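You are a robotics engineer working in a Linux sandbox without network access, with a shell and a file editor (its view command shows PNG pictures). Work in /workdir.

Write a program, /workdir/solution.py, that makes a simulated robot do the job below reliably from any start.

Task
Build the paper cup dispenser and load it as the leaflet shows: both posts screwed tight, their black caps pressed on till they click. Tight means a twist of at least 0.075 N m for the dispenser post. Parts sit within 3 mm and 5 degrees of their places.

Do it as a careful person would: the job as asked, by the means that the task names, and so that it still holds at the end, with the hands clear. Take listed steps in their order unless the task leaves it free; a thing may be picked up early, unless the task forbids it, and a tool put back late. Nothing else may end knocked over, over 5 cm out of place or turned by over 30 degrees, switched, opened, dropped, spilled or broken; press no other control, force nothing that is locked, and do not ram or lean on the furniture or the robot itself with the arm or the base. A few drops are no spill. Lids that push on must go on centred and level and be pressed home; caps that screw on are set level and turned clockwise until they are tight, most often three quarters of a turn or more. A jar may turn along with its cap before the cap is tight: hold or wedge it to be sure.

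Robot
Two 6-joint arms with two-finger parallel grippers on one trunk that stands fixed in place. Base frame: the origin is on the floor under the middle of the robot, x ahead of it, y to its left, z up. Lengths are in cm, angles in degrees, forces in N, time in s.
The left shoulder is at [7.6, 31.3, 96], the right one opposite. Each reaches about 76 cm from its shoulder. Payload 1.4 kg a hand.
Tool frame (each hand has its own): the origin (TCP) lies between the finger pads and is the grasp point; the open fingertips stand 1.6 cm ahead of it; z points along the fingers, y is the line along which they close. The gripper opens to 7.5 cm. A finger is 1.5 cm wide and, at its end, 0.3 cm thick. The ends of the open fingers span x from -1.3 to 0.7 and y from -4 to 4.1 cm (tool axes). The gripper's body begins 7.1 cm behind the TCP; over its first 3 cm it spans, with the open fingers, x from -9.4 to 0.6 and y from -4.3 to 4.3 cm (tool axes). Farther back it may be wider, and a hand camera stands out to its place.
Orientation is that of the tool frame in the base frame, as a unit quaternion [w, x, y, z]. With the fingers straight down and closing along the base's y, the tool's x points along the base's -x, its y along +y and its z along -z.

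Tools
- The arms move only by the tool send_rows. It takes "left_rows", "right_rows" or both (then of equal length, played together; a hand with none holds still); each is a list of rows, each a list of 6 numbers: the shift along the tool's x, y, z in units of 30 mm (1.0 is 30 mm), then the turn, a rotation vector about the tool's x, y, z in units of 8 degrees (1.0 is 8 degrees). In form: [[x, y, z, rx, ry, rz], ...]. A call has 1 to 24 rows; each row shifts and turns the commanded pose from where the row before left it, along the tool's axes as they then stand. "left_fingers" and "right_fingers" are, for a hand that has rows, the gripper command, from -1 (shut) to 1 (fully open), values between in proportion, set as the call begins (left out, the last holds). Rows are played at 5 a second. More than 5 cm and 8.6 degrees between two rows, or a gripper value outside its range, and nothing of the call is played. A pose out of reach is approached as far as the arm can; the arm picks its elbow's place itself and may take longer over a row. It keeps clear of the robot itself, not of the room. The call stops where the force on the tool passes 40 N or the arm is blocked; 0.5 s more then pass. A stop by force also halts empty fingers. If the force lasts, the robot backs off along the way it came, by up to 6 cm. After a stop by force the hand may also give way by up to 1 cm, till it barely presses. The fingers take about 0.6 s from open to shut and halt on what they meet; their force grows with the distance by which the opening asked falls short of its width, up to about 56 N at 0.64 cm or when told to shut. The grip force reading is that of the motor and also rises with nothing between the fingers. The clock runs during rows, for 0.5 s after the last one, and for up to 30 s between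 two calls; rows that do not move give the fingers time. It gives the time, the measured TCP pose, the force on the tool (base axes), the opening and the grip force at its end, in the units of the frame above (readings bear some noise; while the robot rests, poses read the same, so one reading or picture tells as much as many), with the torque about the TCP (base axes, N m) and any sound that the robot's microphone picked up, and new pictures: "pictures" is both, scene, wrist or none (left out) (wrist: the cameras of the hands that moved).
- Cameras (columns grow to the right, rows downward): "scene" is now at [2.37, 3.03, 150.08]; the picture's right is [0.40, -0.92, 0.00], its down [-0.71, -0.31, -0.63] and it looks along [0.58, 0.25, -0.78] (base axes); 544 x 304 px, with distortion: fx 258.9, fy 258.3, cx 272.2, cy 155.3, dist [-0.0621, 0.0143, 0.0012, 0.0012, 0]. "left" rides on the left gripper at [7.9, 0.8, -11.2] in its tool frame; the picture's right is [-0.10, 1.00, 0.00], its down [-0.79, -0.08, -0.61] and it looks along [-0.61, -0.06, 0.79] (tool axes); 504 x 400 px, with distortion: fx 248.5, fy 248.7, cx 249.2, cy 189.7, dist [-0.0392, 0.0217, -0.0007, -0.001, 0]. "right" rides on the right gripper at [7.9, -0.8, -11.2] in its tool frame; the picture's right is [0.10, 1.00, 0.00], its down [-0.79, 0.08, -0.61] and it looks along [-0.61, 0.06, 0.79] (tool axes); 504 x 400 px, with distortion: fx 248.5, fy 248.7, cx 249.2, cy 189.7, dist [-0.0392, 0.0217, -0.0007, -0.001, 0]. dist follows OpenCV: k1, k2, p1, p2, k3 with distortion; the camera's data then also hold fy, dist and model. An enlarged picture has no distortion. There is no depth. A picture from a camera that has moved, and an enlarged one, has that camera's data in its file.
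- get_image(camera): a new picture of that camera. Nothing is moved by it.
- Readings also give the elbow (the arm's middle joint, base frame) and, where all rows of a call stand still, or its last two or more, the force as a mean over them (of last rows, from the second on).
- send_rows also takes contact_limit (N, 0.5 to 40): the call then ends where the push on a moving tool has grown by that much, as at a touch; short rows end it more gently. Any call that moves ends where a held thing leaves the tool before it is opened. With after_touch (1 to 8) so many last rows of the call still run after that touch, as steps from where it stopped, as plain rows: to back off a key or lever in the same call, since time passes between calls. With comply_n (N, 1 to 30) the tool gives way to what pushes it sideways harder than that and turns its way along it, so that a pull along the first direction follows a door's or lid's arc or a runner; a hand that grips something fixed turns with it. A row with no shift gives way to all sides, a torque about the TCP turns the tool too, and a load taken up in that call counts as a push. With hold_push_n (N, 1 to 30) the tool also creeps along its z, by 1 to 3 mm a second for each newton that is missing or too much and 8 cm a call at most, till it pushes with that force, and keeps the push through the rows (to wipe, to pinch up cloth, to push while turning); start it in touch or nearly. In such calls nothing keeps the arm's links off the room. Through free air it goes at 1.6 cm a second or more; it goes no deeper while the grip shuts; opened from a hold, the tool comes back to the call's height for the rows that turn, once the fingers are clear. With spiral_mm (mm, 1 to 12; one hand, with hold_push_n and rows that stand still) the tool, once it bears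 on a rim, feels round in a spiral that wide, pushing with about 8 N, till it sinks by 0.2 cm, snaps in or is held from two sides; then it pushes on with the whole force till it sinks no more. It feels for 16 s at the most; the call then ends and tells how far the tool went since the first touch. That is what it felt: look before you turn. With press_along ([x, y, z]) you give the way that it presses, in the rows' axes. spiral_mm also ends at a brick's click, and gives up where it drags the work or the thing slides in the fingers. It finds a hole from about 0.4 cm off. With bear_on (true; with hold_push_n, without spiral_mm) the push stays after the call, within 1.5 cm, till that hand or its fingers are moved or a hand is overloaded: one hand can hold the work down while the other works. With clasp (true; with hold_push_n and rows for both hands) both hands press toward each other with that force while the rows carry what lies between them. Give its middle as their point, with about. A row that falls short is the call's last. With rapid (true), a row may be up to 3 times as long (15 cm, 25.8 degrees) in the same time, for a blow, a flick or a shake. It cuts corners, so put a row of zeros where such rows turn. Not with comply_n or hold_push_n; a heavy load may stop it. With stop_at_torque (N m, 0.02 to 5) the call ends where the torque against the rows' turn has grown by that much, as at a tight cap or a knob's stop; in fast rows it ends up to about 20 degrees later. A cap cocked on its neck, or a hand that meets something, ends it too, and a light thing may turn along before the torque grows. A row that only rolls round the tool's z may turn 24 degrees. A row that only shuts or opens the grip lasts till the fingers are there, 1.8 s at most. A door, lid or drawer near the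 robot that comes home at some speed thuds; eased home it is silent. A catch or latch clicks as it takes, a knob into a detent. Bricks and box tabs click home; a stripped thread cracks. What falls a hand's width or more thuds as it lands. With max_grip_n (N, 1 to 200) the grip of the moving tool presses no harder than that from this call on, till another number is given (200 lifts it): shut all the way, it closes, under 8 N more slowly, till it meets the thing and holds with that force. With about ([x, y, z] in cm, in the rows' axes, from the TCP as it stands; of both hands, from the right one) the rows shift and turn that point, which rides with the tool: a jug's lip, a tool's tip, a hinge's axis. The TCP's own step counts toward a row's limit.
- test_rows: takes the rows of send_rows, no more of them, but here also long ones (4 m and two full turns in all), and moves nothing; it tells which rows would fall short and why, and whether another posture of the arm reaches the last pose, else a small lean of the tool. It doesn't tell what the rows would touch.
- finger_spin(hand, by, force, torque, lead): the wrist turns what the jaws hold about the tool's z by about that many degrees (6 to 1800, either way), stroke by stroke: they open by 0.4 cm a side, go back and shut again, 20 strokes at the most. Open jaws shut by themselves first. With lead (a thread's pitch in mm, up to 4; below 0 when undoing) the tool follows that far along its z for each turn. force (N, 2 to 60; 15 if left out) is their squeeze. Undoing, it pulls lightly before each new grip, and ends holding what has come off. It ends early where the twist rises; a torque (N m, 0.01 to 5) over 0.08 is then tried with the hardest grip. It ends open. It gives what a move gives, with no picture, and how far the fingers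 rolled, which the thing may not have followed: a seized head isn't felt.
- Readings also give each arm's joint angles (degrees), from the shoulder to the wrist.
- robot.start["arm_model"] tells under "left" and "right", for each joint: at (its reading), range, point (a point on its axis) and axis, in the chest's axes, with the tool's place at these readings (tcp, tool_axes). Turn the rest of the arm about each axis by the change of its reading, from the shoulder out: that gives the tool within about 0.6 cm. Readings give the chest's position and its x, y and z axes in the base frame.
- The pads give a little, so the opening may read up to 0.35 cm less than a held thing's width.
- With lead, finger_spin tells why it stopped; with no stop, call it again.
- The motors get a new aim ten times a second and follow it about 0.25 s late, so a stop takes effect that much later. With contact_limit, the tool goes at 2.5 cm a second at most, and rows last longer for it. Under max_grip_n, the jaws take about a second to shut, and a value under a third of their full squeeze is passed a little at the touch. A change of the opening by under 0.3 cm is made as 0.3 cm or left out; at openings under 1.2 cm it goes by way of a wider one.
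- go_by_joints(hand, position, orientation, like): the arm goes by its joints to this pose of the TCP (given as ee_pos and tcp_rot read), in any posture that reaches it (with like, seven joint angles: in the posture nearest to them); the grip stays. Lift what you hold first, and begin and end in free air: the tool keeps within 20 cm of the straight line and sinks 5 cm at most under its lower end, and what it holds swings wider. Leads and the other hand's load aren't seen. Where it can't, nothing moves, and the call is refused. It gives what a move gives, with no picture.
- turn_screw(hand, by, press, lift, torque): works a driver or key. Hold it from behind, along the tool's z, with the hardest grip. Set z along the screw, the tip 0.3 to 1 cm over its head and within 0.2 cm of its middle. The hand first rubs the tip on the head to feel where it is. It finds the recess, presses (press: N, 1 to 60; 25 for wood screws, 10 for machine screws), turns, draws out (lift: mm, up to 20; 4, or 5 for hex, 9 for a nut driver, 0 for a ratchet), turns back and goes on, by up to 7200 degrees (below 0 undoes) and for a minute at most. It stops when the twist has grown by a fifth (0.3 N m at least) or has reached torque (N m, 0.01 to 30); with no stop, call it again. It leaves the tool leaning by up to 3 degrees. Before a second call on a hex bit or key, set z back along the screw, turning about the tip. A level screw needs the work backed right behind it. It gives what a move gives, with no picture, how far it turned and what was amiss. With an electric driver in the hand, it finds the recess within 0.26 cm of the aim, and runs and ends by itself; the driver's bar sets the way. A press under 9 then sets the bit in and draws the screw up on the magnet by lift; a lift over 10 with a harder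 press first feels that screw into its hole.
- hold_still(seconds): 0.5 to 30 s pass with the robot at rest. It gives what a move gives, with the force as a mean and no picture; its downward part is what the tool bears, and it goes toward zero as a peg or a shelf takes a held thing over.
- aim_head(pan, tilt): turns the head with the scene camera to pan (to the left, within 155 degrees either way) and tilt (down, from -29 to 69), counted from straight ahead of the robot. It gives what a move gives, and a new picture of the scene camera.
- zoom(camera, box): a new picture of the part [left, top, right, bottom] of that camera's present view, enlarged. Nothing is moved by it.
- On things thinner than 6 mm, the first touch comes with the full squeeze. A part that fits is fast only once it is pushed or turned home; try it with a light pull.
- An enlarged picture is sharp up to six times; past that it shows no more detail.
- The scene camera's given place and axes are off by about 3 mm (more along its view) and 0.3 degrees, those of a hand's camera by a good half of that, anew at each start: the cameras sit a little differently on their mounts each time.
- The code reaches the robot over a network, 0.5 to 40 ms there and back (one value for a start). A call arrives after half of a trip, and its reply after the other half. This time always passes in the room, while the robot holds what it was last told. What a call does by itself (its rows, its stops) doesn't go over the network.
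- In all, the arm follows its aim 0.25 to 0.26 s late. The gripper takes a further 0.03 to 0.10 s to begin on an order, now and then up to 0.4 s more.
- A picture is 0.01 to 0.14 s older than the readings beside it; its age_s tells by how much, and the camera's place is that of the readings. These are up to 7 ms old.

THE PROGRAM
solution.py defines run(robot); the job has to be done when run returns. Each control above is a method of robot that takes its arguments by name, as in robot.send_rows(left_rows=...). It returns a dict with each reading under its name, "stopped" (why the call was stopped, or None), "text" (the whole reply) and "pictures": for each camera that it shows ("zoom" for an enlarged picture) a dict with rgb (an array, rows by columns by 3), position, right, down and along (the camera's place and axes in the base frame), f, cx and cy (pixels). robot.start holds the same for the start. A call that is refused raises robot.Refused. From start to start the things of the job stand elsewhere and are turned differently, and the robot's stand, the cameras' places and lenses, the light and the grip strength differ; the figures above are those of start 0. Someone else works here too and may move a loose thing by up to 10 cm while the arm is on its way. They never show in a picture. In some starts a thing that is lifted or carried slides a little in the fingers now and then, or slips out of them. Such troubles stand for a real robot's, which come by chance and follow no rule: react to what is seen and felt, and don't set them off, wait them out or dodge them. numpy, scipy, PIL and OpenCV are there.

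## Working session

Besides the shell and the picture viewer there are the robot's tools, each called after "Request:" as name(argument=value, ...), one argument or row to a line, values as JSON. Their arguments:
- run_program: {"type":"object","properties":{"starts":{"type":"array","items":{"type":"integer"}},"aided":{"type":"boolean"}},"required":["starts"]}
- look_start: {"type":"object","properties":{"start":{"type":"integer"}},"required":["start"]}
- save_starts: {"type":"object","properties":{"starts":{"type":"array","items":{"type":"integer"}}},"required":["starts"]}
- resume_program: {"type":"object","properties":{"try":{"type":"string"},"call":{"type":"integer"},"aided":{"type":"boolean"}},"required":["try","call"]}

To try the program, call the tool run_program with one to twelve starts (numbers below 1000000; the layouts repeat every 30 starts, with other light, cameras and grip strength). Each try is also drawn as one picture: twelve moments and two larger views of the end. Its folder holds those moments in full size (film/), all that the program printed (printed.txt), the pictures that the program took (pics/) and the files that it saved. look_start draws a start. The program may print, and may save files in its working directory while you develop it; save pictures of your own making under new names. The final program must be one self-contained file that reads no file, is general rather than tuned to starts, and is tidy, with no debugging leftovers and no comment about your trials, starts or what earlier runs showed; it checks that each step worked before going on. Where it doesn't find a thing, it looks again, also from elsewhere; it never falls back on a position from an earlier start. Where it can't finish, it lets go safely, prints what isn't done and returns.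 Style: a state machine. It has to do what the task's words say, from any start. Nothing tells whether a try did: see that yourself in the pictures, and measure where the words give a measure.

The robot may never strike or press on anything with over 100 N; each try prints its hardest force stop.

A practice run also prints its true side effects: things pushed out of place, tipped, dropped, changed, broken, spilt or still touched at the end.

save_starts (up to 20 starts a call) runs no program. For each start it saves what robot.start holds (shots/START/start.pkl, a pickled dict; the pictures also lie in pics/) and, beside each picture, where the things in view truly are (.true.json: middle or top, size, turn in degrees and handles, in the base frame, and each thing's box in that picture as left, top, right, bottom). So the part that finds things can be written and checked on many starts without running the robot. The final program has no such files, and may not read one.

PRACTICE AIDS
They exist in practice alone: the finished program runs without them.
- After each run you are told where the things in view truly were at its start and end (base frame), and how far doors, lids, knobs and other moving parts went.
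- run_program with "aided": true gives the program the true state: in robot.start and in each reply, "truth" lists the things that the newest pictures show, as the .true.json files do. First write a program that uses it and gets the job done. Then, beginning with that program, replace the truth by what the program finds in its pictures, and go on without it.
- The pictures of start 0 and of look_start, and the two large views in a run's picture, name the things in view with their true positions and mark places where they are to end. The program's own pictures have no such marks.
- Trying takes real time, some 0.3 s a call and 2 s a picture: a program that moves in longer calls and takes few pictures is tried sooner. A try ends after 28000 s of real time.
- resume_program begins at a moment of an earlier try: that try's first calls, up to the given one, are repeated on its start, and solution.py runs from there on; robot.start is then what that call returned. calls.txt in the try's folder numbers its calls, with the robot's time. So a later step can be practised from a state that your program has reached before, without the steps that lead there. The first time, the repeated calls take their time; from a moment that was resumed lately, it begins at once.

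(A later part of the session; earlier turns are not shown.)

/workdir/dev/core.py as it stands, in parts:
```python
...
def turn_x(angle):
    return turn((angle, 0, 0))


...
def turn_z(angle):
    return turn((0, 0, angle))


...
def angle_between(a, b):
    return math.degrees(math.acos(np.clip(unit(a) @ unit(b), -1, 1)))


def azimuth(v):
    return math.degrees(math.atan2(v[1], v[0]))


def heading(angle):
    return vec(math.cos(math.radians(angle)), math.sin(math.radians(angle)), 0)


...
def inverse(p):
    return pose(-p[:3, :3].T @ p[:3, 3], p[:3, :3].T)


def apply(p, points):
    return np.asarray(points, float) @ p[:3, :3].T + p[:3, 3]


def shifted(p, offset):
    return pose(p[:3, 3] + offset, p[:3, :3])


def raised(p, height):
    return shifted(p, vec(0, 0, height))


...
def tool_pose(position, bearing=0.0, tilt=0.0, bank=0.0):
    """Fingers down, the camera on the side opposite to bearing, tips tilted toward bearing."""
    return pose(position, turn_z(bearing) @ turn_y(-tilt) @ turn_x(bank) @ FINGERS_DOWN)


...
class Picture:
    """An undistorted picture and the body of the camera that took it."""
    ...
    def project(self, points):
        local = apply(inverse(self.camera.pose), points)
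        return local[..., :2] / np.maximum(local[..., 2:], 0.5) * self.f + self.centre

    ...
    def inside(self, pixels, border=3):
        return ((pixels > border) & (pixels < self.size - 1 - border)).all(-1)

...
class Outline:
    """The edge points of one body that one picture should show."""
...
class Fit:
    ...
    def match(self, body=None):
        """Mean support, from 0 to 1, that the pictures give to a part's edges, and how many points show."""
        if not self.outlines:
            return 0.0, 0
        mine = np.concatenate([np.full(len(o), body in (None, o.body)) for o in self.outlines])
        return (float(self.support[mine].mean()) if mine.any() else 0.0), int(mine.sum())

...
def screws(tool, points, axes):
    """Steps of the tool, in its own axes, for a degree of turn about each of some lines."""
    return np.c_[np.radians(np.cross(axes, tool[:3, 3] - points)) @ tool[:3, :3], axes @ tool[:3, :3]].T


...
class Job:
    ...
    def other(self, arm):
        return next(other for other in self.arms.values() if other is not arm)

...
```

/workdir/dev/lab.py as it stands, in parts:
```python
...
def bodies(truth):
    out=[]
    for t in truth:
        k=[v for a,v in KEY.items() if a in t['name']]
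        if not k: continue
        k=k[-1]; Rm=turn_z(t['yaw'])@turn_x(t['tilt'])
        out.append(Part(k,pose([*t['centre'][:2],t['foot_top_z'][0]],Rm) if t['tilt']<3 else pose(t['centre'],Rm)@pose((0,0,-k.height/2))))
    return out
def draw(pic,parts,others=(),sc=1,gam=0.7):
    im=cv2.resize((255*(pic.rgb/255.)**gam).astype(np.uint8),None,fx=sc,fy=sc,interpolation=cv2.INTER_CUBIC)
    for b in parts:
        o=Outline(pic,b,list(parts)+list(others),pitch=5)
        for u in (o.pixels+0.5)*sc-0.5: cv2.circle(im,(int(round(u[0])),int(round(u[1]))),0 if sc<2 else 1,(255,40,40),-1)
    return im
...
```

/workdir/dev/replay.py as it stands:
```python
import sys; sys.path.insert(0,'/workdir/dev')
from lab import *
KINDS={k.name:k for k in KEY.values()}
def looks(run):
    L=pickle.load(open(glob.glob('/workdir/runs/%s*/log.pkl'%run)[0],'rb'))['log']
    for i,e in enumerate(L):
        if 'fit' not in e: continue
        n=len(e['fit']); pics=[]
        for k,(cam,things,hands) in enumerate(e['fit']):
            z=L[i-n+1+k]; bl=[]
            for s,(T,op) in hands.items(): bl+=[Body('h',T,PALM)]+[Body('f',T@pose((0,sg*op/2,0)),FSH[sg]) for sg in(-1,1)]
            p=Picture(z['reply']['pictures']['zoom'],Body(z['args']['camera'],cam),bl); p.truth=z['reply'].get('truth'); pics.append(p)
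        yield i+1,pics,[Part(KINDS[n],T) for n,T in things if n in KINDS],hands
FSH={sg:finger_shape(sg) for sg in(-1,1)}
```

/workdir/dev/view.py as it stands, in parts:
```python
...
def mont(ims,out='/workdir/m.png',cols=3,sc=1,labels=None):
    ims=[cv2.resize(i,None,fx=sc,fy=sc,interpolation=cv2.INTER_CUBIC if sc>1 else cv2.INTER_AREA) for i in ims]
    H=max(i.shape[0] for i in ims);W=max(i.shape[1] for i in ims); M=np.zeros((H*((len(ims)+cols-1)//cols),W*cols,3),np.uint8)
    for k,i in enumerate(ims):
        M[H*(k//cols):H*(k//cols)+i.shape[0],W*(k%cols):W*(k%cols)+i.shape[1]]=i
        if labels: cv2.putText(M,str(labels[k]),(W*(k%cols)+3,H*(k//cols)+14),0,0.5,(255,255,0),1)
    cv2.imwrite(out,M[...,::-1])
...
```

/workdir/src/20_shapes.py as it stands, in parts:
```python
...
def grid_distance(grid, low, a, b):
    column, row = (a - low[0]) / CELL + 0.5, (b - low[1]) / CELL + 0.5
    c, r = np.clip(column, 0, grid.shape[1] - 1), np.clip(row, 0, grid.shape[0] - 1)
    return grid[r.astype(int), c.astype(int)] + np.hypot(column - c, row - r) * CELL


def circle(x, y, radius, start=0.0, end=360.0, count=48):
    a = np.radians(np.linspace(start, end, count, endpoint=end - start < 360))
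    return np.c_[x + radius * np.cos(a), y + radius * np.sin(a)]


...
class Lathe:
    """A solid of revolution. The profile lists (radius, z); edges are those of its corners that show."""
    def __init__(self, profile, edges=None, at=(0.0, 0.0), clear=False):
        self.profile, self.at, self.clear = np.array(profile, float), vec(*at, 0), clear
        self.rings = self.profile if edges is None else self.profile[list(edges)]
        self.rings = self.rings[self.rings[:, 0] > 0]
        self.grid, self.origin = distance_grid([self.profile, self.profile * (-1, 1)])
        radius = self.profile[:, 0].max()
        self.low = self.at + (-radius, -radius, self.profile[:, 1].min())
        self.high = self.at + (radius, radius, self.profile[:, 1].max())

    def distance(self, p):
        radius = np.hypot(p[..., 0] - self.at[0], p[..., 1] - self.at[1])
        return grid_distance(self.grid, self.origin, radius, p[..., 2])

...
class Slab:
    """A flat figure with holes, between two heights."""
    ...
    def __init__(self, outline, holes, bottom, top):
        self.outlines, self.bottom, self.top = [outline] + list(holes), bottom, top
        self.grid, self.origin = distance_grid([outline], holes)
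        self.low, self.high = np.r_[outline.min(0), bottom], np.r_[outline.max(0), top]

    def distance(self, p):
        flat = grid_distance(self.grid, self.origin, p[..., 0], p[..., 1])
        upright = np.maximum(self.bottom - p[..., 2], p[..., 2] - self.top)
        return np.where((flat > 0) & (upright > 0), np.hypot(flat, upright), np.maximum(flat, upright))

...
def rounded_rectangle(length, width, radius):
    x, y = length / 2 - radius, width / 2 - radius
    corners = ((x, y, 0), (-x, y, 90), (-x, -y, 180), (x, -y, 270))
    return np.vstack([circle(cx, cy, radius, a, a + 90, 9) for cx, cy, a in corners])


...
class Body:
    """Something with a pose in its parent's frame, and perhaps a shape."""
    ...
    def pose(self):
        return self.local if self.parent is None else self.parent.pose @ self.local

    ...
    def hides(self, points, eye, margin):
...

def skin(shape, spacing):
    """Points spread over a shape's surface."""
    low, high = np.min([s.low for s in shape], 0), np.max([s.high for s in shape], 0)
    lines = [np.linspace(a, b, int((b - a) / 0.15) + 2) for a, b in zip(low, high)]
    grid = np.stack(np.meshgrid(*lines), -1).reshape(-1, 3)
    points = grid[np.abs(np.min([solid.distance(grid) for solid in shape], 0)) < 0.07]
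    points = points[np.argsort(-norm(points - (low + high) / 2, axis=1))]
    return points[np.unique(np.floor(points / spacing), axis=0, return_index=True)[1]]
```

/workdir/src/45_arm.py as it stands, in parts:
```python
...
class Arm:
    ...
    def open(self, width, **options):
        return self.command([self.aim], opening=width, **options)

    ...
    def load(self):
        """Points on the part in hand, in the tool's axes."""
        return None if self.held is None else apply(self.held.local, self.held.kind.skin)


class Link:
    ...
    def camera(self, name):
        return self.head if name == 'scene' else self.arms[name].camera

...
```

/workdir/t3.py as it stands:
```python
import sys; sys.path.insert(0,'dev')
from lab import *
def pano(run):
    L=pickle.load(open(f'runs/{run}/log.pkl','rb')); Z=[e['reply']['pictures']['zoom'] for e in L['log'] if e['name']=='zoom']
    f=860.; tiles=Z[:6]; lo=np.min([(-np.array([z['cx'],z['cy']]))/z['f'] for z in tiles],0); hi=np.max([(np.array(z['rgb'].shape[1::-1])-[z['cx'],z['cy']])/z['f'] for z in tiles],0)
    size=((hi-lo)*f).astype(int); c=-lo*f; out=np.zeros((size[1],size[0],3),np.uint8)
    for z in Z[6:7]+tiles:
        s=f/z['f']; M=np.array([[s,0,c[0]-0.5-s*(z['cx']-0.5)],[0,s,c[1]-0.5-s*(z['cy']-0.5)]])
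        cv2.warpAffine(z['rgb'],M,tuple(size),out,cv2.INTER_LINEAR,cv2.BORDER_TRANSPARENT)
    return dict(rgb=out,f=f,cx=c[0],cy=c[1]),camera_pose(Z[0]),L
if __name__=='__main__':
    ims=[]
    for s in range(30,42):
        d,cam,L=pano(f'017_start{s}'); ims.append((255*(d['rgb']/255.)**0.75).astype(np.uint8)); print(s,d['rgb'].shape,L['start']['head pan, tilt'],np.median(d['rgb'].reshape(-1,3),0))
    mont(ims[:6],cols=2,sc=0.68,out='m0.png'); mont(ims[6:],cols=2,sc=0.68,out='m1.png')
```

View /workdir/m.png

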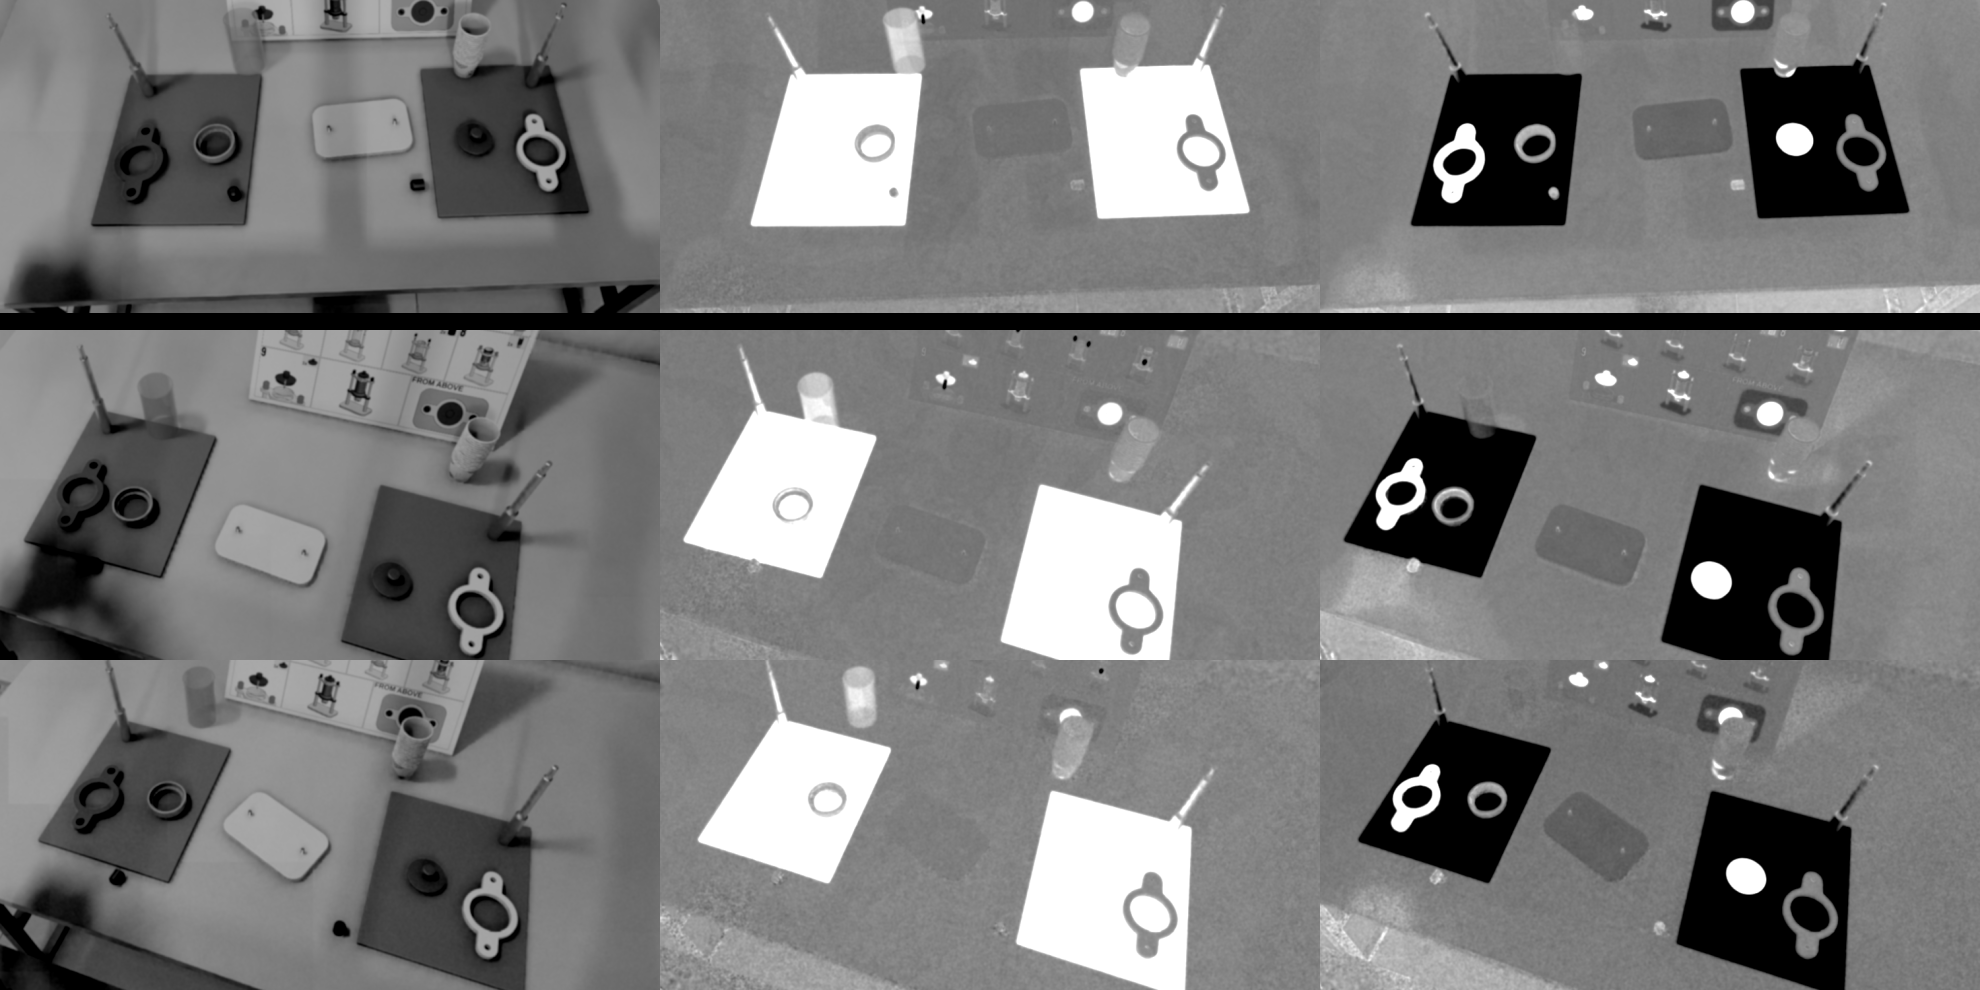

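```bash
cd /workdir && cat > t5.py <<'E'
from t3 import *
for s in range(30,42):
    L=pickle.load(open(f'runs/017_start{s}/log.pkl','rb'))
    ts=[t for e in L['log'] for t in e['reply'].get('truth') or [] if 'leaf' in t['name']]
    if ts: print(s,ts[-1])
    for t in L['log'][-1]['reply']['truth']:
        if t['tilt']>3: print('   ',t['name'],t['centre'],t['yaw'],t['tilt'])
ims=[]
for s in (30,33,35,38):
    L=pickle.load(open(f'runs/017_start{s}/log.pkl','rb')); z=L['log'][-1]['reply']['pictures']['scene']; ims.append(z['rgb'][:170,130:430])
mont(ims,cols=2,sc=2.6)
E
python t5.py | cut -c1-330
```

```text
    clear dispenser tube [69.2, 39.4, 78.4] 72.0 11
    post cap [48.0, 23.9, 73.8] -174.0 87
    clear dispenser tube [64.8, 16.6, 78.4] -85.0 10
    post cap [39.9, -9.9, 73.8] 6.0 87
    clear dispenser tube [68.3, 29.1, 75.7] 83.0 90
    tasting cup stack [54.8, -1.7, 75.4] 176.0 90
    post cap [29.4, 34.5, 73.8] -93.0 87
    clear dispenser tube [70.8, 11.8, 75.7] 50.0 90
    post cap [38.0, 17.0, 73.8] 82.0 87
    post cap [38.2, -18.6, 73.8] -94.0 87
    post cap [32.9, 33.0, 73.8] 81.0 90
40 {'name': 'dispenser leaflet', 'centre': [73.1, -7.9, 86.3], 'size': [42.0, 19.3, 26.5], 'yaw': -89.0, 'tilt': 0, 'foot_top_z': [73.0, 99.5]}
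    post cap [39.7, -10.6, 73.8] 178.0 87
    clear dispenser tube [68.8, 25.5, 75.7] -108.0 90
    post cap [34.5, -0.8, 73.8] 18.0 87
```

View /workdir/m.png

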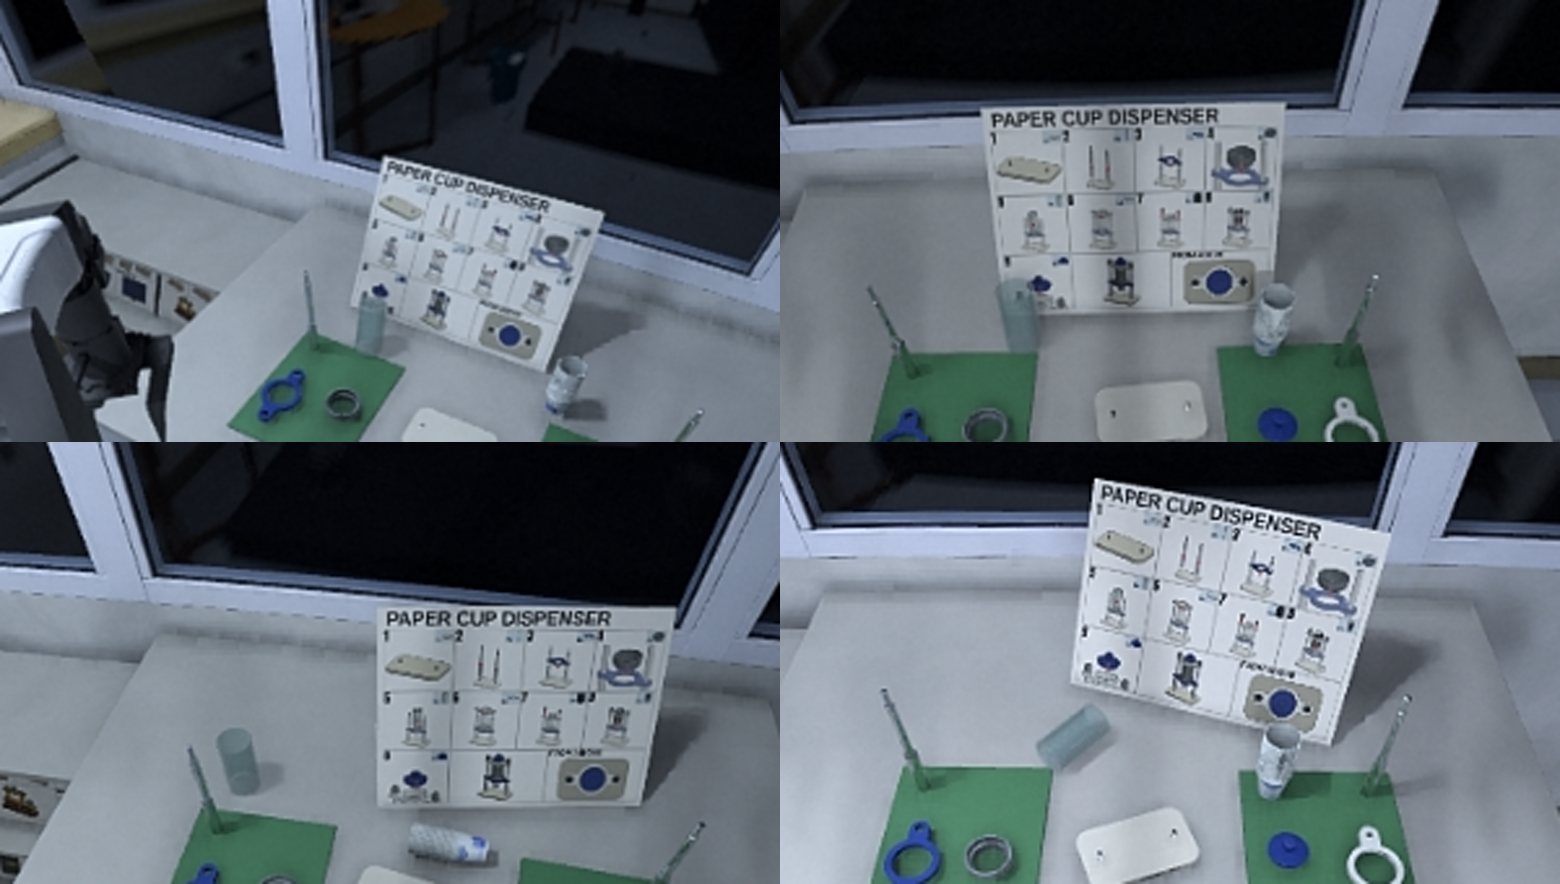

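```bash
cd /workdir && cat > src/25_parts.py <<'E'
# ---------------------------------------------------------------- the parts
# Each part has its origin in the middle of its underside as the leaflet has it, and z up.

TABLE = 73.0
POST_SPAN = 5.2
PAD, FINGERTIP = vec(0, 0, 0), vec(0.15, 0, 0.9)  # the points of the tool that take long and short things

Grasp = collections.namedtuple('Grasp', 'tool width opening cost')

# Heights of a part's origin over the foot's on its way down: where it meets each rim that may hold it up, where it
# is past all of them and can't fall off, the highest at which the hand may let go, and where it ends.
Fitting = collections.namedtuple('Fitting', 'rims caught released seat')

# Colours as logarithms of brightness, green over red and blue over green, against the table's: mean and spread.
GREEN = ((-0.5, 0.44, -0.28), (0.5, 0.1, 0.08))
CREAM = ((0.25, -0.017, -0.04), (0.35, 0.02, 0.018))
PAPER = ((0.2, -0.015, -0.015), (0.3, 0.03, 0.03))
WHITE = ((0.25, 0.01, 0.0), (0.2, 0.035, 0.03))
CHALK = ((-0.05, 0.04, 0.012), (0.35, 0.02, 0.03))
BLUE = ((-0.8, 0.42, 0.7), (0.5, 0.15, 0.25))
GREY = ((-0.6, 0.08, 0.03), (0.35, 0.08, 0.07))
BLACK = ((-1.3, 0.03, 0.04), (0.45, 0.08, 0.08))
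STEEL = ((-0.4, 0.1, -0.04), (0.35, 0.12, 0.09))
GLASS = ((-0.2, 0.11, 0.0), (0.35, 0.04, 0.04))
GLASS_ON_GREEN = ((-0.4, 0.3, -0.13), (0.3, 0.07, 0.05))


def grasps(places, tilts, width, opening, point):
    """Grasps at some places on a part, each given as a position, a bearing and a cost."""
    return [Grasp(tool_pose(place, bearing, tilt) @ pose(-point), width, opening, cost + (tilt / 90) ** 2)
            for place, bearing, cost in places for tilt in tilts]


def round_grasps(costs, width, opening, point=PAD):
    return grasps([((0, 0, z), 0, cost) for z, cost in costs.items()], np.arange(-98, 99, 7), width, opening, point)


def wall_grasps(radius, z, angles, width, cost):
    """Pinches of a ring's wall, with one finger inside it."""
    places = [(radius * heading(angle) + z * UP, angle + side, cost) for angle in angles for side in (-90, 90)]
    return grasps(places, np.arange(-14, 57, 7), width, width + 1.8, FINGERTIP)


def plate_grasps(bore):
    """Grasps by an ear or by the ring: deep ones for a plate on its supports, shallow ones for one that lies flat."""
    out = []
    for z, cost in ((0.4, 0), (1.08, 1)):
        out += grasps([((-5, 0, z), 0, cost), ((5.2, 0, z), 0, cost + 0.3)], np.arange(-28, 57, 7), 2.6, 4.6, FINGERTIP)
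        out += wall_grasps((bore + 3.6) / 2, z, (70, 90, 110), 3.6 - bore, cost + 0.8)
    return out


def ring_plate(bore, hole):
    ear, ring = 1.3, 3.6
    neck = math.degrees(math.asin(ear / ring))
    half = np.vstack([circle(POST_SPAN, 0, ear, -90, 90, 17), circle(0, 0, ring, neck, 180 - neck, 33)])
    holes = [circle(0, 0, bore, count=72), circle(POST_SPAN, 0, hole), circle(-POST_SPAN, 0, hole)]
    return [Slab(np.vstack([half, -half]), holes, 0, 0.8)]


def stud(x):
    return Lathe([(0, 1.2), (0.3, 1.2), (0.3, 2.22), (0, 2.3)], at=(x, 0))


class Kind:
    """A kind of thing: its shape and colours, the tilts at which it can rest, how it is held and how it is fitted."""

    def __init__(self, name, shape, colours, tilts=(0,), count=1, flips=False, holds=(), grip=0, fitting=None):
        self.name, self.shape, self.colours, self.count = name, shape, colours, count
        self.grasps, self.grip, self.fitting = holds, grip, fitting
        self.round = isinstance(shape[0], Lathe)
        self.height = max(solid.high[2] for solid in shape)
        self.size = norm(shape[0].high - shape[0].low)
        self.turns = [pose(rotation=turn_z(angle)) for angle in range(0, 360, 10 if self.round else 180)]
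        self.sides = [pose()] + ([self.flip] if flips else [])
        self.skin, self.core = skin_and_core(shape)
        self.rests = [self.rest(tilt) for tilt in tilts]

    @property
    def flip(self):
        return pose((0, 0, self.height), turn_x(180))

    def rest(self, tilt):
        """The pose at which it rests, at some tilt, with its middle over the origin."""
        tilted = pose(rotation=turn_x(tilt)) @ pose((0, 0, -self.height / 2))
        return raised(tilted, -min(apply(tilted, solid.corners)[:, 2].min() for solid in self.shape))


LEAFLET = Kind('leaflet', [Slab(rounded_rectangle(42, 32, 0.1), [], 0, 0.3)], [PAPER], tilts=(55,))
BOARD = Kind('board', [Slab(rounded_rectangle(22, 27, 0.2), [], 0, 0.8)], [GREEN], count=2)
FOOT = Kind('foot', [Slab(rounded_rectangle(15.2, 9.6, 2), [], 0, 1.2), stud(POST_SPAN), stud(-POST_SPAN)], [CREAM])
POST = Kind('post', [Lathe([(0, 0), (0.9, 0), (0.9, 7.2), (0.6, 7.2), (0.6, 16.4), (0.4, 16.4), (0.4, 18.6), (0, 18.6)])],
            [STEEL, GLASS_ON_GREEN], tilts=(0, 90), count=2,
            holds=round_grasps({8.6: 0.1, 10.4: 0, 12.2: 0, 13.7: 0.2, 15.2: 0.4}, 1.2, 3.6), grip=35,
            fitting=Fitting([2.3], 1.9, 1.6, 1.2))
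BLUE_PLATE = Kind('blue plate', ring_plate(2.65, 0.65), [BLUE], flips=True,
                  holds=plate_grasps(2.65), grip=60, fitting=Fitting([19.8, 17.6], 17.0, 13.0, 8.4))
COLLAR = Kind('collar', [Lathe([(2.3, 0), (2.55, 0), (2.55, 0.8), (3.05, 0.8), (3.05, 2.2), (2.8, 2.2), (2.8, 1.2), (2.3, 1.2)])],
              [GREY], tilts=(0, 180),
              holds=round_grasps({1.9: 0}, 6.1, 7.5, FINGERTIP) + wall_grasps(2.9, 2.28, [90], 0.3, 0.5), grip=20,
              fitting=Fitting([9.2], 8.8, 8.4, 8.4))
TUBE = Kind('tube', [Lathe([(2.58, 0), (2.75, 0), (2.75, 10), (2.58, 10)], edges=(1, 2), clear=True)],
            [GLASS, GLASS_ON_GREEN], tilts=(0, 90), flips=True,
            holds=round_grasps({5.5: 0.2, 7.0: 0, 8.2: 0, 9.0: 0.3}, 5.5, 7.5), grip=20, fitting=Fitting([10.6], 10.1, 9.6, 9.6))
WHITE_PLATE = Kind('white plate', ring_plate(2.82, 0.45), [WHITE], flips=True,
                   holds=plate_grasps(2.82), grip=60, fitting=Fitting([19.8], 18.6, 17.6, 17.6))
CAP = Kind('cap', [Lathe([(0.42, 0), (0.85, 0), (0.85, 1.64), (0.5, 2), (0, 2), (0, 1.4), (0.42, 1.4)], edges=(0, 1, 2, 3))],
           [BLACK], tilts=(0, 90, 180), count=2,
           holds=round_grasps({1.2: 0}, 1.7, 3.7, FINGERTIP), grip=60, fitting=Fitting([19.8], 19.2, 18.4, 18.4))
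CUPS = Kind('cups', [Lathe([(0, 0), (1.65, 0), (2.25, 4.3), (2.42, 4.3), (2.42, 11.2), (2.2, 11.2), (1.6, 7), (0, 7)], edges=(1, 3, 4, 5))],
            [CHALK], tilts=(0, 90, 180),
            holds=round_grasps({7.0: 0.6, 8.6: 0.3, 10.0: 0}, 4.84, 7.2), grip=12, fitting=Fitting([19.6, 15.3], 14.6, 14.0, 5.4))
LID = Kind('lid', [Lathe([(0, 0), (2.48, 0), (2.48, 0.7), (2.75, 0.7), (2.75, 1), (0.68, 1.3), (0.68, 1.8), (0.85, 1.8), (0.85, 2.8), (0, 2.8)],
                         edges=(1, 3, 4, 7, 8))],
           [BLUE], tilts=(0, 136, 180),
           holds=round_grasps({2.4: 0}, 1.7, 3.7, FINGERTIP), grip=60, fitting=Fitting([19.6], 19.3, 18.9, 18.9))
KINDS = [LEAFLET, BOARD, FOOT, BLUE_PLATE, LID, WHITE_PLATE, CUPS, COLLAR, CAP, TUBE, POST]  # the plainest to see first


class Part(Body):
    """A thing of some kind. Its parent is None on the table, else the hand or the foot that carries it."""

    def __init__(self, kind, local):
        super().__init__(kind.name, local, kind.shape)
        self.kind = kind

    @property
    def middle(self):
        return apply(self.pose, (0, 0, self.kind.height / 2))
E
python - <<'E'
def sub(f,a,b,n=1):
    s=open(f).read(); assert s.count(a)>=1,(f,a); open(f,'w').write(s.replace(a,b) if n==0 else s.replace(a,b,n))
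f='/workdir/src/20_shapes.py'
s=open(f).read(); a=s.index("def skin(")
s=s[:a]+'''def skin_and_core(shape):
    """Points spread over a shape's surface, and a few spread over its inside."""
    low, high = np.min([s.low for s in shape], 0), np.max([s.high for s in shape], 0)
    lines = [np.linspace(a, b, int((b - a) / 0.15) + 2) for a, b in zip(low, high)]
    grid = np.stack(np.meshgrid(*lines), -1).reshape(-1, 3)
    depth = np.min([solid.distance(grid) for solid in shape], 0)
    skin, core = grid[np.abs(depth) < 0.07], grid[depth < max(0.5 * depth.min(), -0.3)]
    skin = skin[np.argsort(-norm(skin - (low + high) / 2, axis=1))]
    skin = skin[np.unique(np.floor(skin / 0.9), axis=0, return_index=True)[1]]
    return skin, np.random.default_rng(0).choice(core, 48)
'''
s=s.replace("""        self.high = self.at + (radius, radius, self.profile[:, 1].max())
""","""        self.high = self.at + (radius, radius, self.profile[:, 1].max())
        self.corners = np.vstack([np.c_[circle(*at, r, count=24), np.full(24, z)] for r, z in self.profile])
""")
s=s.replace("""np.r_[outline.max(0), top]
""","""np.r_[outline.max(0), top]
        self.corners = np.vstack([np.c_[outline, np.full(len(outline), z)] for z in (bottom, top)])
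""")
open(f,'w').write(s)
E
cat > src/35_scan.py <<'E'
# ---------------------------------------------------------------- finding things

Sighting = collections.namedtuple('Sighting', 'score part')
BENCH = (vec(16, -62), vec(96, 62))  # the corners of the area in which things are sought
DIRECTIONS = 8


def area_grid(area, step):
    return np.stack(np.meshgrid(*[np.arange(a, b, step) for a, b in zip(*area)], [TABLE]), -1).reshape(-1, 3)


def floor_under(points, things):
    """The height of the table, or of a board or the foot, under each of some points."""
    out = np.full(len(points), TABLE)
    for thing in things:
        if thing.kind in (BOARD, FOOT):
            slab, local = thing.shape[0], apply(inverse(thing.pose), points)
            out[grid_distance(slab.grid, slab.origin, local[:, 0], local[:, 1]) < 0] = TABLE + slab.top
    return out


def rest_spread(part, shift, lift, tilt, yaw):
    """A covariance of a part's pose from spreads along and about the base's axes, at its middle."""
    turns = screws(part.pose, np.tile(part.middle, (3, 1)), np.eye(3))
    ways = np.c_[np.vstack([part.pose[:3, :3].T, np.zeros((3, 3))]), turns] * (shift, shift, lift, tilt, tilt, yaw)
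    return ways @ ways.T


class Scan:
    """Searches one picture for things at rest, by their colours and by their edges."""

    def __init__(self, picture, known):
        self.picture, self.known = picture, known
        logs = np.log(cv2.GaussianBlur(picture.rgb.astype(np.float32), (0, 0), 1.2) + 4)
        self.tones = np.stack([logs.mean(2), logs[..., 1] - logs[..., 0], logs[..., 2] - logs[..., 1]], -1)
        spots = area_grid((vec(26, -50), vec(72, 50)), 0.7)
        spots = spots[picture.inside(picture.project(spots))]
        on_board = floor_under(spots, [thing for thing in known if thing.kind is BOARD]) > TABLE
        self.tones -= np.median(self.values(self.tones, spots) - np.outer(on_board, GREEN[0]), 0) if len(spots) else 0
        mixed = picture.smooth @ np.float32([[0.6, -2, 0], [0.6, 2, -2], [0.6, 0, 2]])
        across, down = (cv2.Sobel(mixed, -1, *order, scale=0.125 / picture.noise) for order in ((1, 0), (0, 1)))
        angles = np.arange(DIRECTIONS) * np.pi / DIRECTIONS
        slopes = np.array([norm(across * np.float32(math.cos(a)) + down * np.float32(math.sin(a)), axis=2) for a in angles])
        slopes = np.maximum(slopes - np.roll(slopes, DIRECTIONS // 2, 0) - 0.5, 0)
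        self.edges = slopes / (slopes + 1.5)

    def values(self, image, points):
        columns, rows = np.moveaxis(np.clip(self.picture.project(points) + 0.5, 0, self.picture.size - 1).astype(int), -1, 0)
        return image[rows, columns]

    def likeness(self, kind):
        """How well, from 0 to 1, each pixel's colour suits a kind."""
        misses = [(((self.tones - np.float32(mean)) / np.float32(spread)) ** 2).sum(2) for mean, spread in kind.colours]
        return 1 / (1 + 0.25 * np.min(misses, 0)) ** 2

    def guesses(self, kind, likeness, area):
        """Poses on a grid at which both colours and edges suit a kind, the best first."""
        picture, step = self.picture, np.clip(kind.size / 30, 0.25, 1.0)
        spots = area_grid(area, step)
        spots[:, 2] = floor_under(spots, self.known)
        spots = spots[picture.inside(picture.project(spots))]
        if not len(spots):
            return []
        scale = picture.f / np.median(norm(spots - picture.camera.position, axis=1))
        blur, reach = int(0.5 * step * scale) * 2 + 3, int(0.5 * kind.size * scale) | 1
        edges = np.array([cv2.dilate(e, np.ones((blur, blur))) for e in self.edges])
        hints = cv2.blur(likeness * cv2.blur(edges.max(0), (2 * blur, 2 * blur)), (blur, blur))
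        hints = cv2.dilate(hints, np.ones((reach, reach)))
        edges -= 0.6 * cv2.blur(edges.mean(0), (5 * blur, 5 * blur))
        out = []
        for rest in kind.rests:
            upright = kind.round and abs(rest[2, 2]) > 0.99
            span = 180 if rest[2, 2] > 0.99 or len(kind.sides) > 1 else 360
            yaws = [0] if upright else np.linspace(0, span, int(math.radians(span) * kind.size / 3 / step), endpoint=False)
            likely = spots[self.values(hints, spots + apply(rest, (0, 0, kind.height / 2))) > 0.2]
            blocks = np.floor(likely[:, :2] / max(kind.size, 10)) @ (1, 100)
            for block, yaw in itertools.product(np.unique(blocks), yaws):
                near = likely[blocks == block]
                part = Part(kind, pose(near.mean(0), turn_z(yaw)) @ rest)
                shifts = (near - near.mean(0))[:, None]
                colour = self.values(likeness, apply(part.pose, kind.core[:20]) + shifts).mean(1)
                shifts, colour = shifts[colour > 0.3], colour[colour > 0.3]
                outline = Outline(picture, part, pitch=max(kind.size * scale / 18, 3)) if len(shifts) else ()
                if len(outline) > 8:
                    ways = np.rint(np.arctan2(outline.across[:, 1], outline.across[:, 0]) * DIRECTIONS / np.pi).astype(int)
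                    columns, rows = np.clip(picture.project(outline.points + shifts) + 0.5, 0, picture.size - 1).astype(int).T
                    scores = edges[ways[:, None] % DIRECTIONS, rows, columns].mean(0) * np.sqrt(colour)
                    out += [(scores[k], shifted(part.pose, shifts[k, 0])) for k in np.argsort(-scores)[:4]]
        return [place for _, place in sorted(out, key=lambda guess: -guess[0])]

    def is_free(self, part):
        """Whether a part is neither inside a known thing nor mostly hidden."""
        core, eye = apply(part.pose, part.kind.core), self.picture.camera.position
        hidden = np.zeros(len(core), bool)
        for thing in self.known:
            hidden |= thing.hides(core, eye, -0.05) & (thing.kind not in (BOARD, FOOT))
            if (thing.distance(core) < 0.1).mean() > 0.25 and thing.kind is not BOARD:
                return False
        return hidden.mean() < 0.6

    def judge(self, part, likeness):
        """Fits a part to the picture and gives a score for the result."""
        size = part.kind.size
        variances, ways = np.linalg.eigh(rest_spread(part, 0.2 + size / 80, 0.03, 4 if part.kind.round else 0.3, 2 + 40 / size))
        fit = Fit([self.picture], [part], [part], ways * np.sqrt(np.maximum(variances, 1e-8)), self.known)
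        support, count = fit.match()
        return support * math.sqrt(self.values(likeness, apply(part.pose, part.kind.core)).mean()) * count / (count + 3)

    def search(self, kind, area=BENCH, tries=10):
        """The best sighting of a kind that is none of the known things, or None."""
        likeness, tried, sightings = self.likeness(kind), [], []
        for place in self.guesses(kind, likeness, area)[:400]:
            part = Part(kind, place)
            twins = [other for other in tried if norm(other.middle - part.middle) < 0.25 * kind.size]
            axis = 2 if kind.round else 0
            if len(twins) < 6 and all(angle_between(place[:3, axis], other.pose[:3, axis]) > 25 for other in twins) and self.is_free(part):
                tried.append(Part(kind, place))
                score = self.judge(part, likeness)
                if self.is_free(part):
                    sightings.append(Sighting(score, part))
                if len(tried) == tries:
                    break
        self.last = sorted(sightings, key=lambda s: -s.score)
        return max(sightings, key=lambda sighting: sighting.score, default=None)
E
cat > t6.py <<'E'
from t3 import *
LAY=pickle.load(open('dev/layouts.pkl','rb'))
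ims=[]
for s in map(int,sys.argv[1:]):
    d,cam,L=pano(f'017_start{s}'); C=Body('c',cam); P=Picture(d,C); B=bodies(L['log'][-1]['reply']['truth'])
    full=L['log'][-1]['reply']['pictures']['scene']; K=np.array([[full['f'],0,full['cx']],[0,full['f'],full['cy']],[0,0,1]])
    O=Picture(dict(full,rgb=cv2.undistort(full['rgb'],K,np.array(full['dist']))),C)
    known=[]; S=Scan(P,known); out=[]; T0=time.time()
    for k in KINDS:
        for n in range(k.count+(k not in(LEAFLET,BOARD,FOOT))):
            t0=time.time(); sc=Scan(O,known) if k is LEAFLET else S; r=sc.search(k)
            if n==k.count: out[-1]+=' next %.2f'%(r.score if r else 0); continue
            if not r: out.append(k.name+' NONE'); continue
            known.append(r.part); tb=min([b for b in B if b.kind is k] or [r.part],key=lambda b:norm(b.middle-r.part.middle)); ax=2 if k.round else 0
            an=angle_between(tb.pose[:3,ax],r.part.pose[:3,ax])
            out.append('%s %.2f(%.2f) d%.1f a%.0f %.0fs'%(k.name,r.score,sc.last[1].score if len(sc.last)>1 else 0,norm(tb.middle-r.part.middle),an,time.time()-t0))
    print(s,'%.0fs'%(time.time()-T0),' | '.join(out),flush=True); ims.append(draw(P,known)[:600,150:1250])
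mont(ims,cols=2,sc=0.9)
E
python t6.py 33 35 38 41
```

```text
33 72s leaflet 0.40(0.38) d0.0 a0 10s | board 0.61(0.56) d0.4 a179 1s | board 0.56(0.45) d0.4 a180 1s | foot 0.52(0.24) d0.5 a180 1s | blue plate 0.67(0.66) d0.9 a1 1s next 0.10 | lid 0.58(0.42) d0.4 a1 2s next 0.28 | white plate 0.64(0.63) d0.9 a180 9s next 0.26 | cups 0.50(0.36) d1.0 a1 4s next 0.32 | collar 0.58(0.38) d0.4 a1 1s next 0.17 | cap 0.47(0.47) d0.3 a177 1s | cap 0.47(0.45) d31.5 a110 1s next 0.50 | tube 0.38(0.36) d3.5 a95 1s next 0.36 | post 0.30(0.29) d14.3 a92 7s | post 0.29(0.28) d0.6 a1 7s next 0.28
35 75s leaflet 0.51(0.48) d0.0 a0 8s | board 0.68(0.65) d0.5 a180 1s | board 0.65(0.55) d0.5 a179 1s | foot 0.62(0.24) d0.4 a179 2s | blue plate 0.65(0.65) d1.1 a0 1s next 0.07 | lid 0.61(0.44) d0.5 a1 2s next 0.28 | white plate 0.70(0.67) d1.2 a180 10s next 0.18 | cups 0.36(0.36) d0.6 a171 4s next 0.27 | collar 0.61(0.40) d0.4 a1 1s next 0.18 | cap 0.53(0.52) d0.6 a88 2s | cap 0.44(0.36) d44.9 a88 2s next 0.37 | tube 0.33(0.31) d3.5 a90 1s next 0.31 | post 0.31(0.28) d0.4 a1 7s | post 0.25(0.25) d0.5 a2 7s next 0.23
38 65s leaflet 0.60(0.49) d0.0 a0 9s | board 0.63(0.63) d0.0 a0 1s | board 0.63(0.60) d0.0 a0 1s | foot 0.68(0.23) d0.5 a179 1s | blue plate 0.57(0.56) d1.7 a180 0s next 0.10 | lid 0.63(0.45) d0.5 a1 2s next 0.34 | white plate 0.70(0.68) d1.1 a0 8s next 0.20 | cups 0.58(0.43) d0.5 a1 3s next 0.25 | collar 0.66(0.38) d0.7 a0 1s next 0.16 | cap 0.50(0.50) d0.5 a92 2s | cap 0.55(0.54) d26.5 a22 2s next 0.54 | tube 0.35(0.13) d0.8 a2 1s next 0.12 | post 0.32(0.30) d0.3 a1 6s | post 0.34(0.30) d36.4 a90 6s next 0.30
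41 83s leaflet 0.54(0.33) d0.0 a0 9s | board 0.54(0.52) d49.3 a176 1s | board 0.59(0.52) d49.2 a176 1s | foot 0.59(0.15) d0.1 a180 2s | blue plate 0.50(0.48) d2.2 a180 1s next 0.10 | lid 0.64(0.44) d0.1 a1 2s next 0.29 | white plate 0.57(0.57) d1.0 a0 9s next 0.18 | cups 0.60(0.35) d0.2 a0 4s next 0.25 | collar 0.56(0.34) d1.1 a0 1s next 0.18 | cap 0.41(0.39) d0.2 a3 3s | cap 0.37(0.37) d15.5 a90 3s next 0.37 | tube 0.33(0.17) d0.4 a178 1s next 0.17 | post 0.35(0.26) d0.2 a1 9s | post 0.26(0.26) d1.5 a1 9s next 0.26
```

View /workdir/m.png

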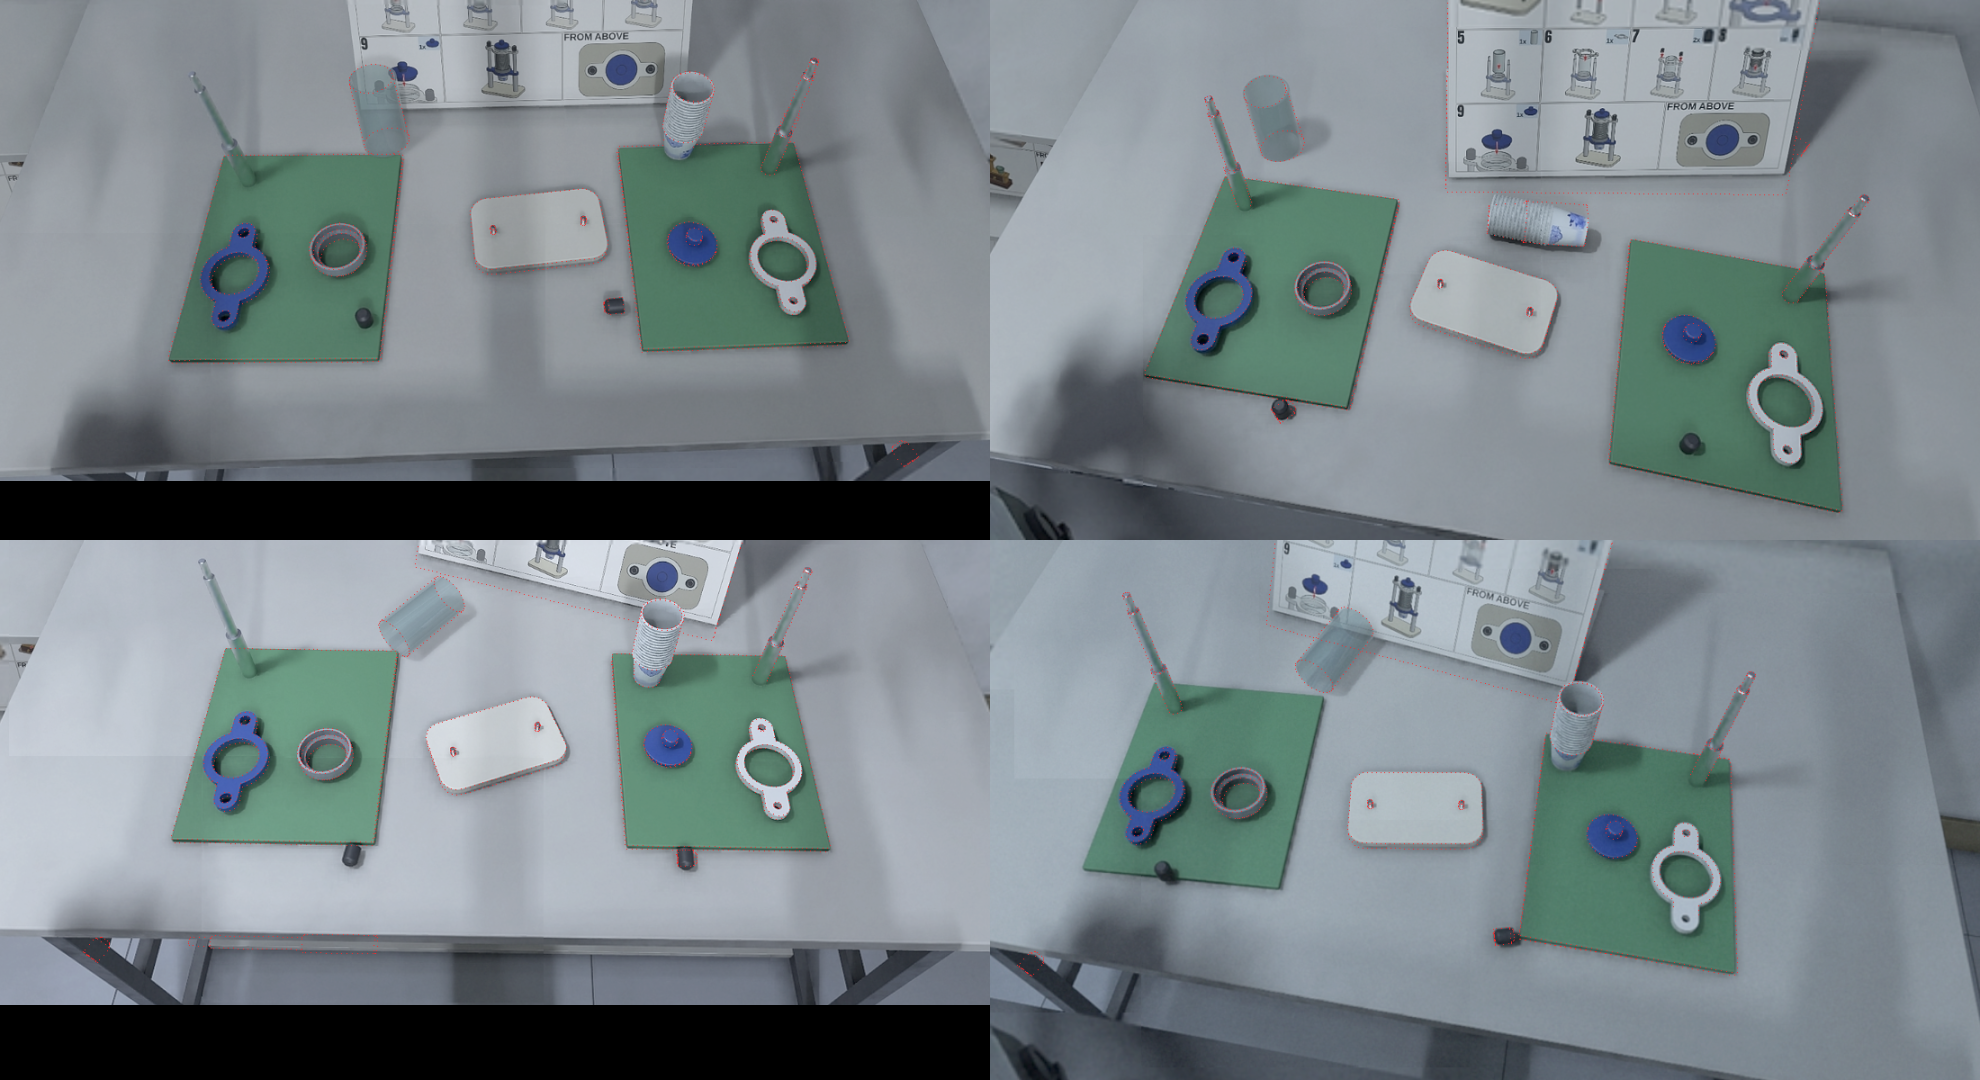

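```bash
cd /workdir && cat > t7.py <<'E'
from t3 import *
from replay import looks
M=np.float32([[0.577,-0.707,0.408],[0.577,0.707,0.408],[0.577,0,-0.816]])
def nz(P): return np.median(np.abs(np.diff(P.smooth[::5]@M,axis=1)).reshape(-1,3),0), P.noise
for s in (33,35,36,39):
    d,cam,L=pano(f'017_start{s}'); print(s,*nz(Picture(d,Body('c',cam))))
for r in ('018_start47','018_start13','018_start42','018_start50'):
    o=collections.defaultdict(list)
    for i,pics,things,hands in looks(r):
        for p in pics: o[p.camera.name].append(np.r_[nz(p)])
        if i>200: break
    print(r,{k:np.median(v,0) for k,v in o.items()})
# leaflet size
for s in (33,35,38,40):
    d,cam,L=pano(f'017_start{s}'); C=Body('c',cam); P=Picture(d,C); best=[]
    full=L['log'][-1]['reply']['pictures']['scene']; K=np.array([[full['f'],0,full['cx']],[0,full['f'],full['cy']],[0,0,1]])
    O=Picture(dict(full,rgb=cv2.undistort(full['rgb'],K,np.array(full['dist']))),C); r=Scan(O,[]).search(LEAFLET)
    for ln in (29,29.7,30.5,31.3):
      for tl in (52,56,60,64):
        k=Kind('l',[Slab(rounded_rectangle(42,ln,0.1),[],0,0.3)],[PAPER],tilts=(tl,)); p=Part(k,pose([*r.part.middle[:2],73],turn_z(azimuth(r.part.pose[:3,0])))@k.rests[0])
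        v,w=np.linalg.eigh(rest_spread(p,1.2,0.01,0.1,1)); F=Fit([O],[p],[p],w*np.sqrt(np.maximum(v,1e-8))); best.append((round(F.match()[0],2),ln,tl,p.middle.round(1).tolist()))
    print(s,sorted(best)[::-1][:4])
E
python t7.py
```

```text
33 [0.2  0.05 0.04] 0.374541574716568
35 [0.18 0.04 0.04] 0.35626500248909
36 [0.22 0.05 0.05] 0.4037755370140076
39 [0.33 0.08 0.08] 0.5257986128330231
018_start47 {'scene': array([0.35, 0.07, 0.07, 0.53], dtype=float32), 'left': array([0.44, 0.08, 0.08, 0.64], dtype=float32), 'right': array([0.37, 0.08, 0.08, 0.56], dtype=float32)}
018_start13 {'scene': array([0.25, 0.05, 0.05, 0.42], dtype=float32), 'left': array([0.41, 0.09, 0.09, 0.62], dtype=float32), 'right': array([0.53, 0.11, 0.11, 0.74], dtype=float32)}
018_start42 {'scene': array([0.26, 0.04, 0.04, 0.43], dtype=float32), 'left': array([0.45, 0.1 , 0.1 , 0.66], dtype=float32), 'right': array([0.25, 0.05, 0.05, 0.43], dtype=float32)}
018_start50 {'scene': array([0.3 , 0.06, 0.06, 0.48], dtype=float32), 'left': array([0.23, 0.05, 0.05, 0.41], dtype=float32), 'right': array([0.23, 0.04, 0.04, 0.41], dtype=float32)}
33 [(0.54, 29.7, 56, [92.7, 24.2, 85.4]), (0.53, 29, 60, [90.9, 24.2, 85.6]), (0.52, 29.7, 64, [87.7, 24.0, 86.4]), (0.52, 29, 56, [93.4, 24.3, 85.1])]
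35 [(0.75, 30.5, 60, [73.2, -9.4, 86.3]), (0.74, 30.5, 64, [72.5, -9.4, 86.8]), (0.66, 30.5, 56, [74.0, -9.3, 85.7]), (0.66, 30.5, 52, [74.9, -9.1, 85.1])]
38 [(0.85, 30.5, 64, [85.6, -8.5, 86.8]), (0.79, 30.5, 60, [86.4, -8.8, 86.3]), (0.77, 30.5, 56, [87.3, -9.2, 85.7]), (0.74, 31.3, 60, [84.9, -8.3, 86.6])]
40 [(0.81, 29.7, 60, [70.9, -7.9, 85.9]), (0.75, 29.7, 56, [71.6, -8.0, 85.4]), (0.73, 31.3, 64, [71.6, -7.9, 87.1]), (0.73, 29.7, 64, [70.4, -7.9, 86.4])]
```

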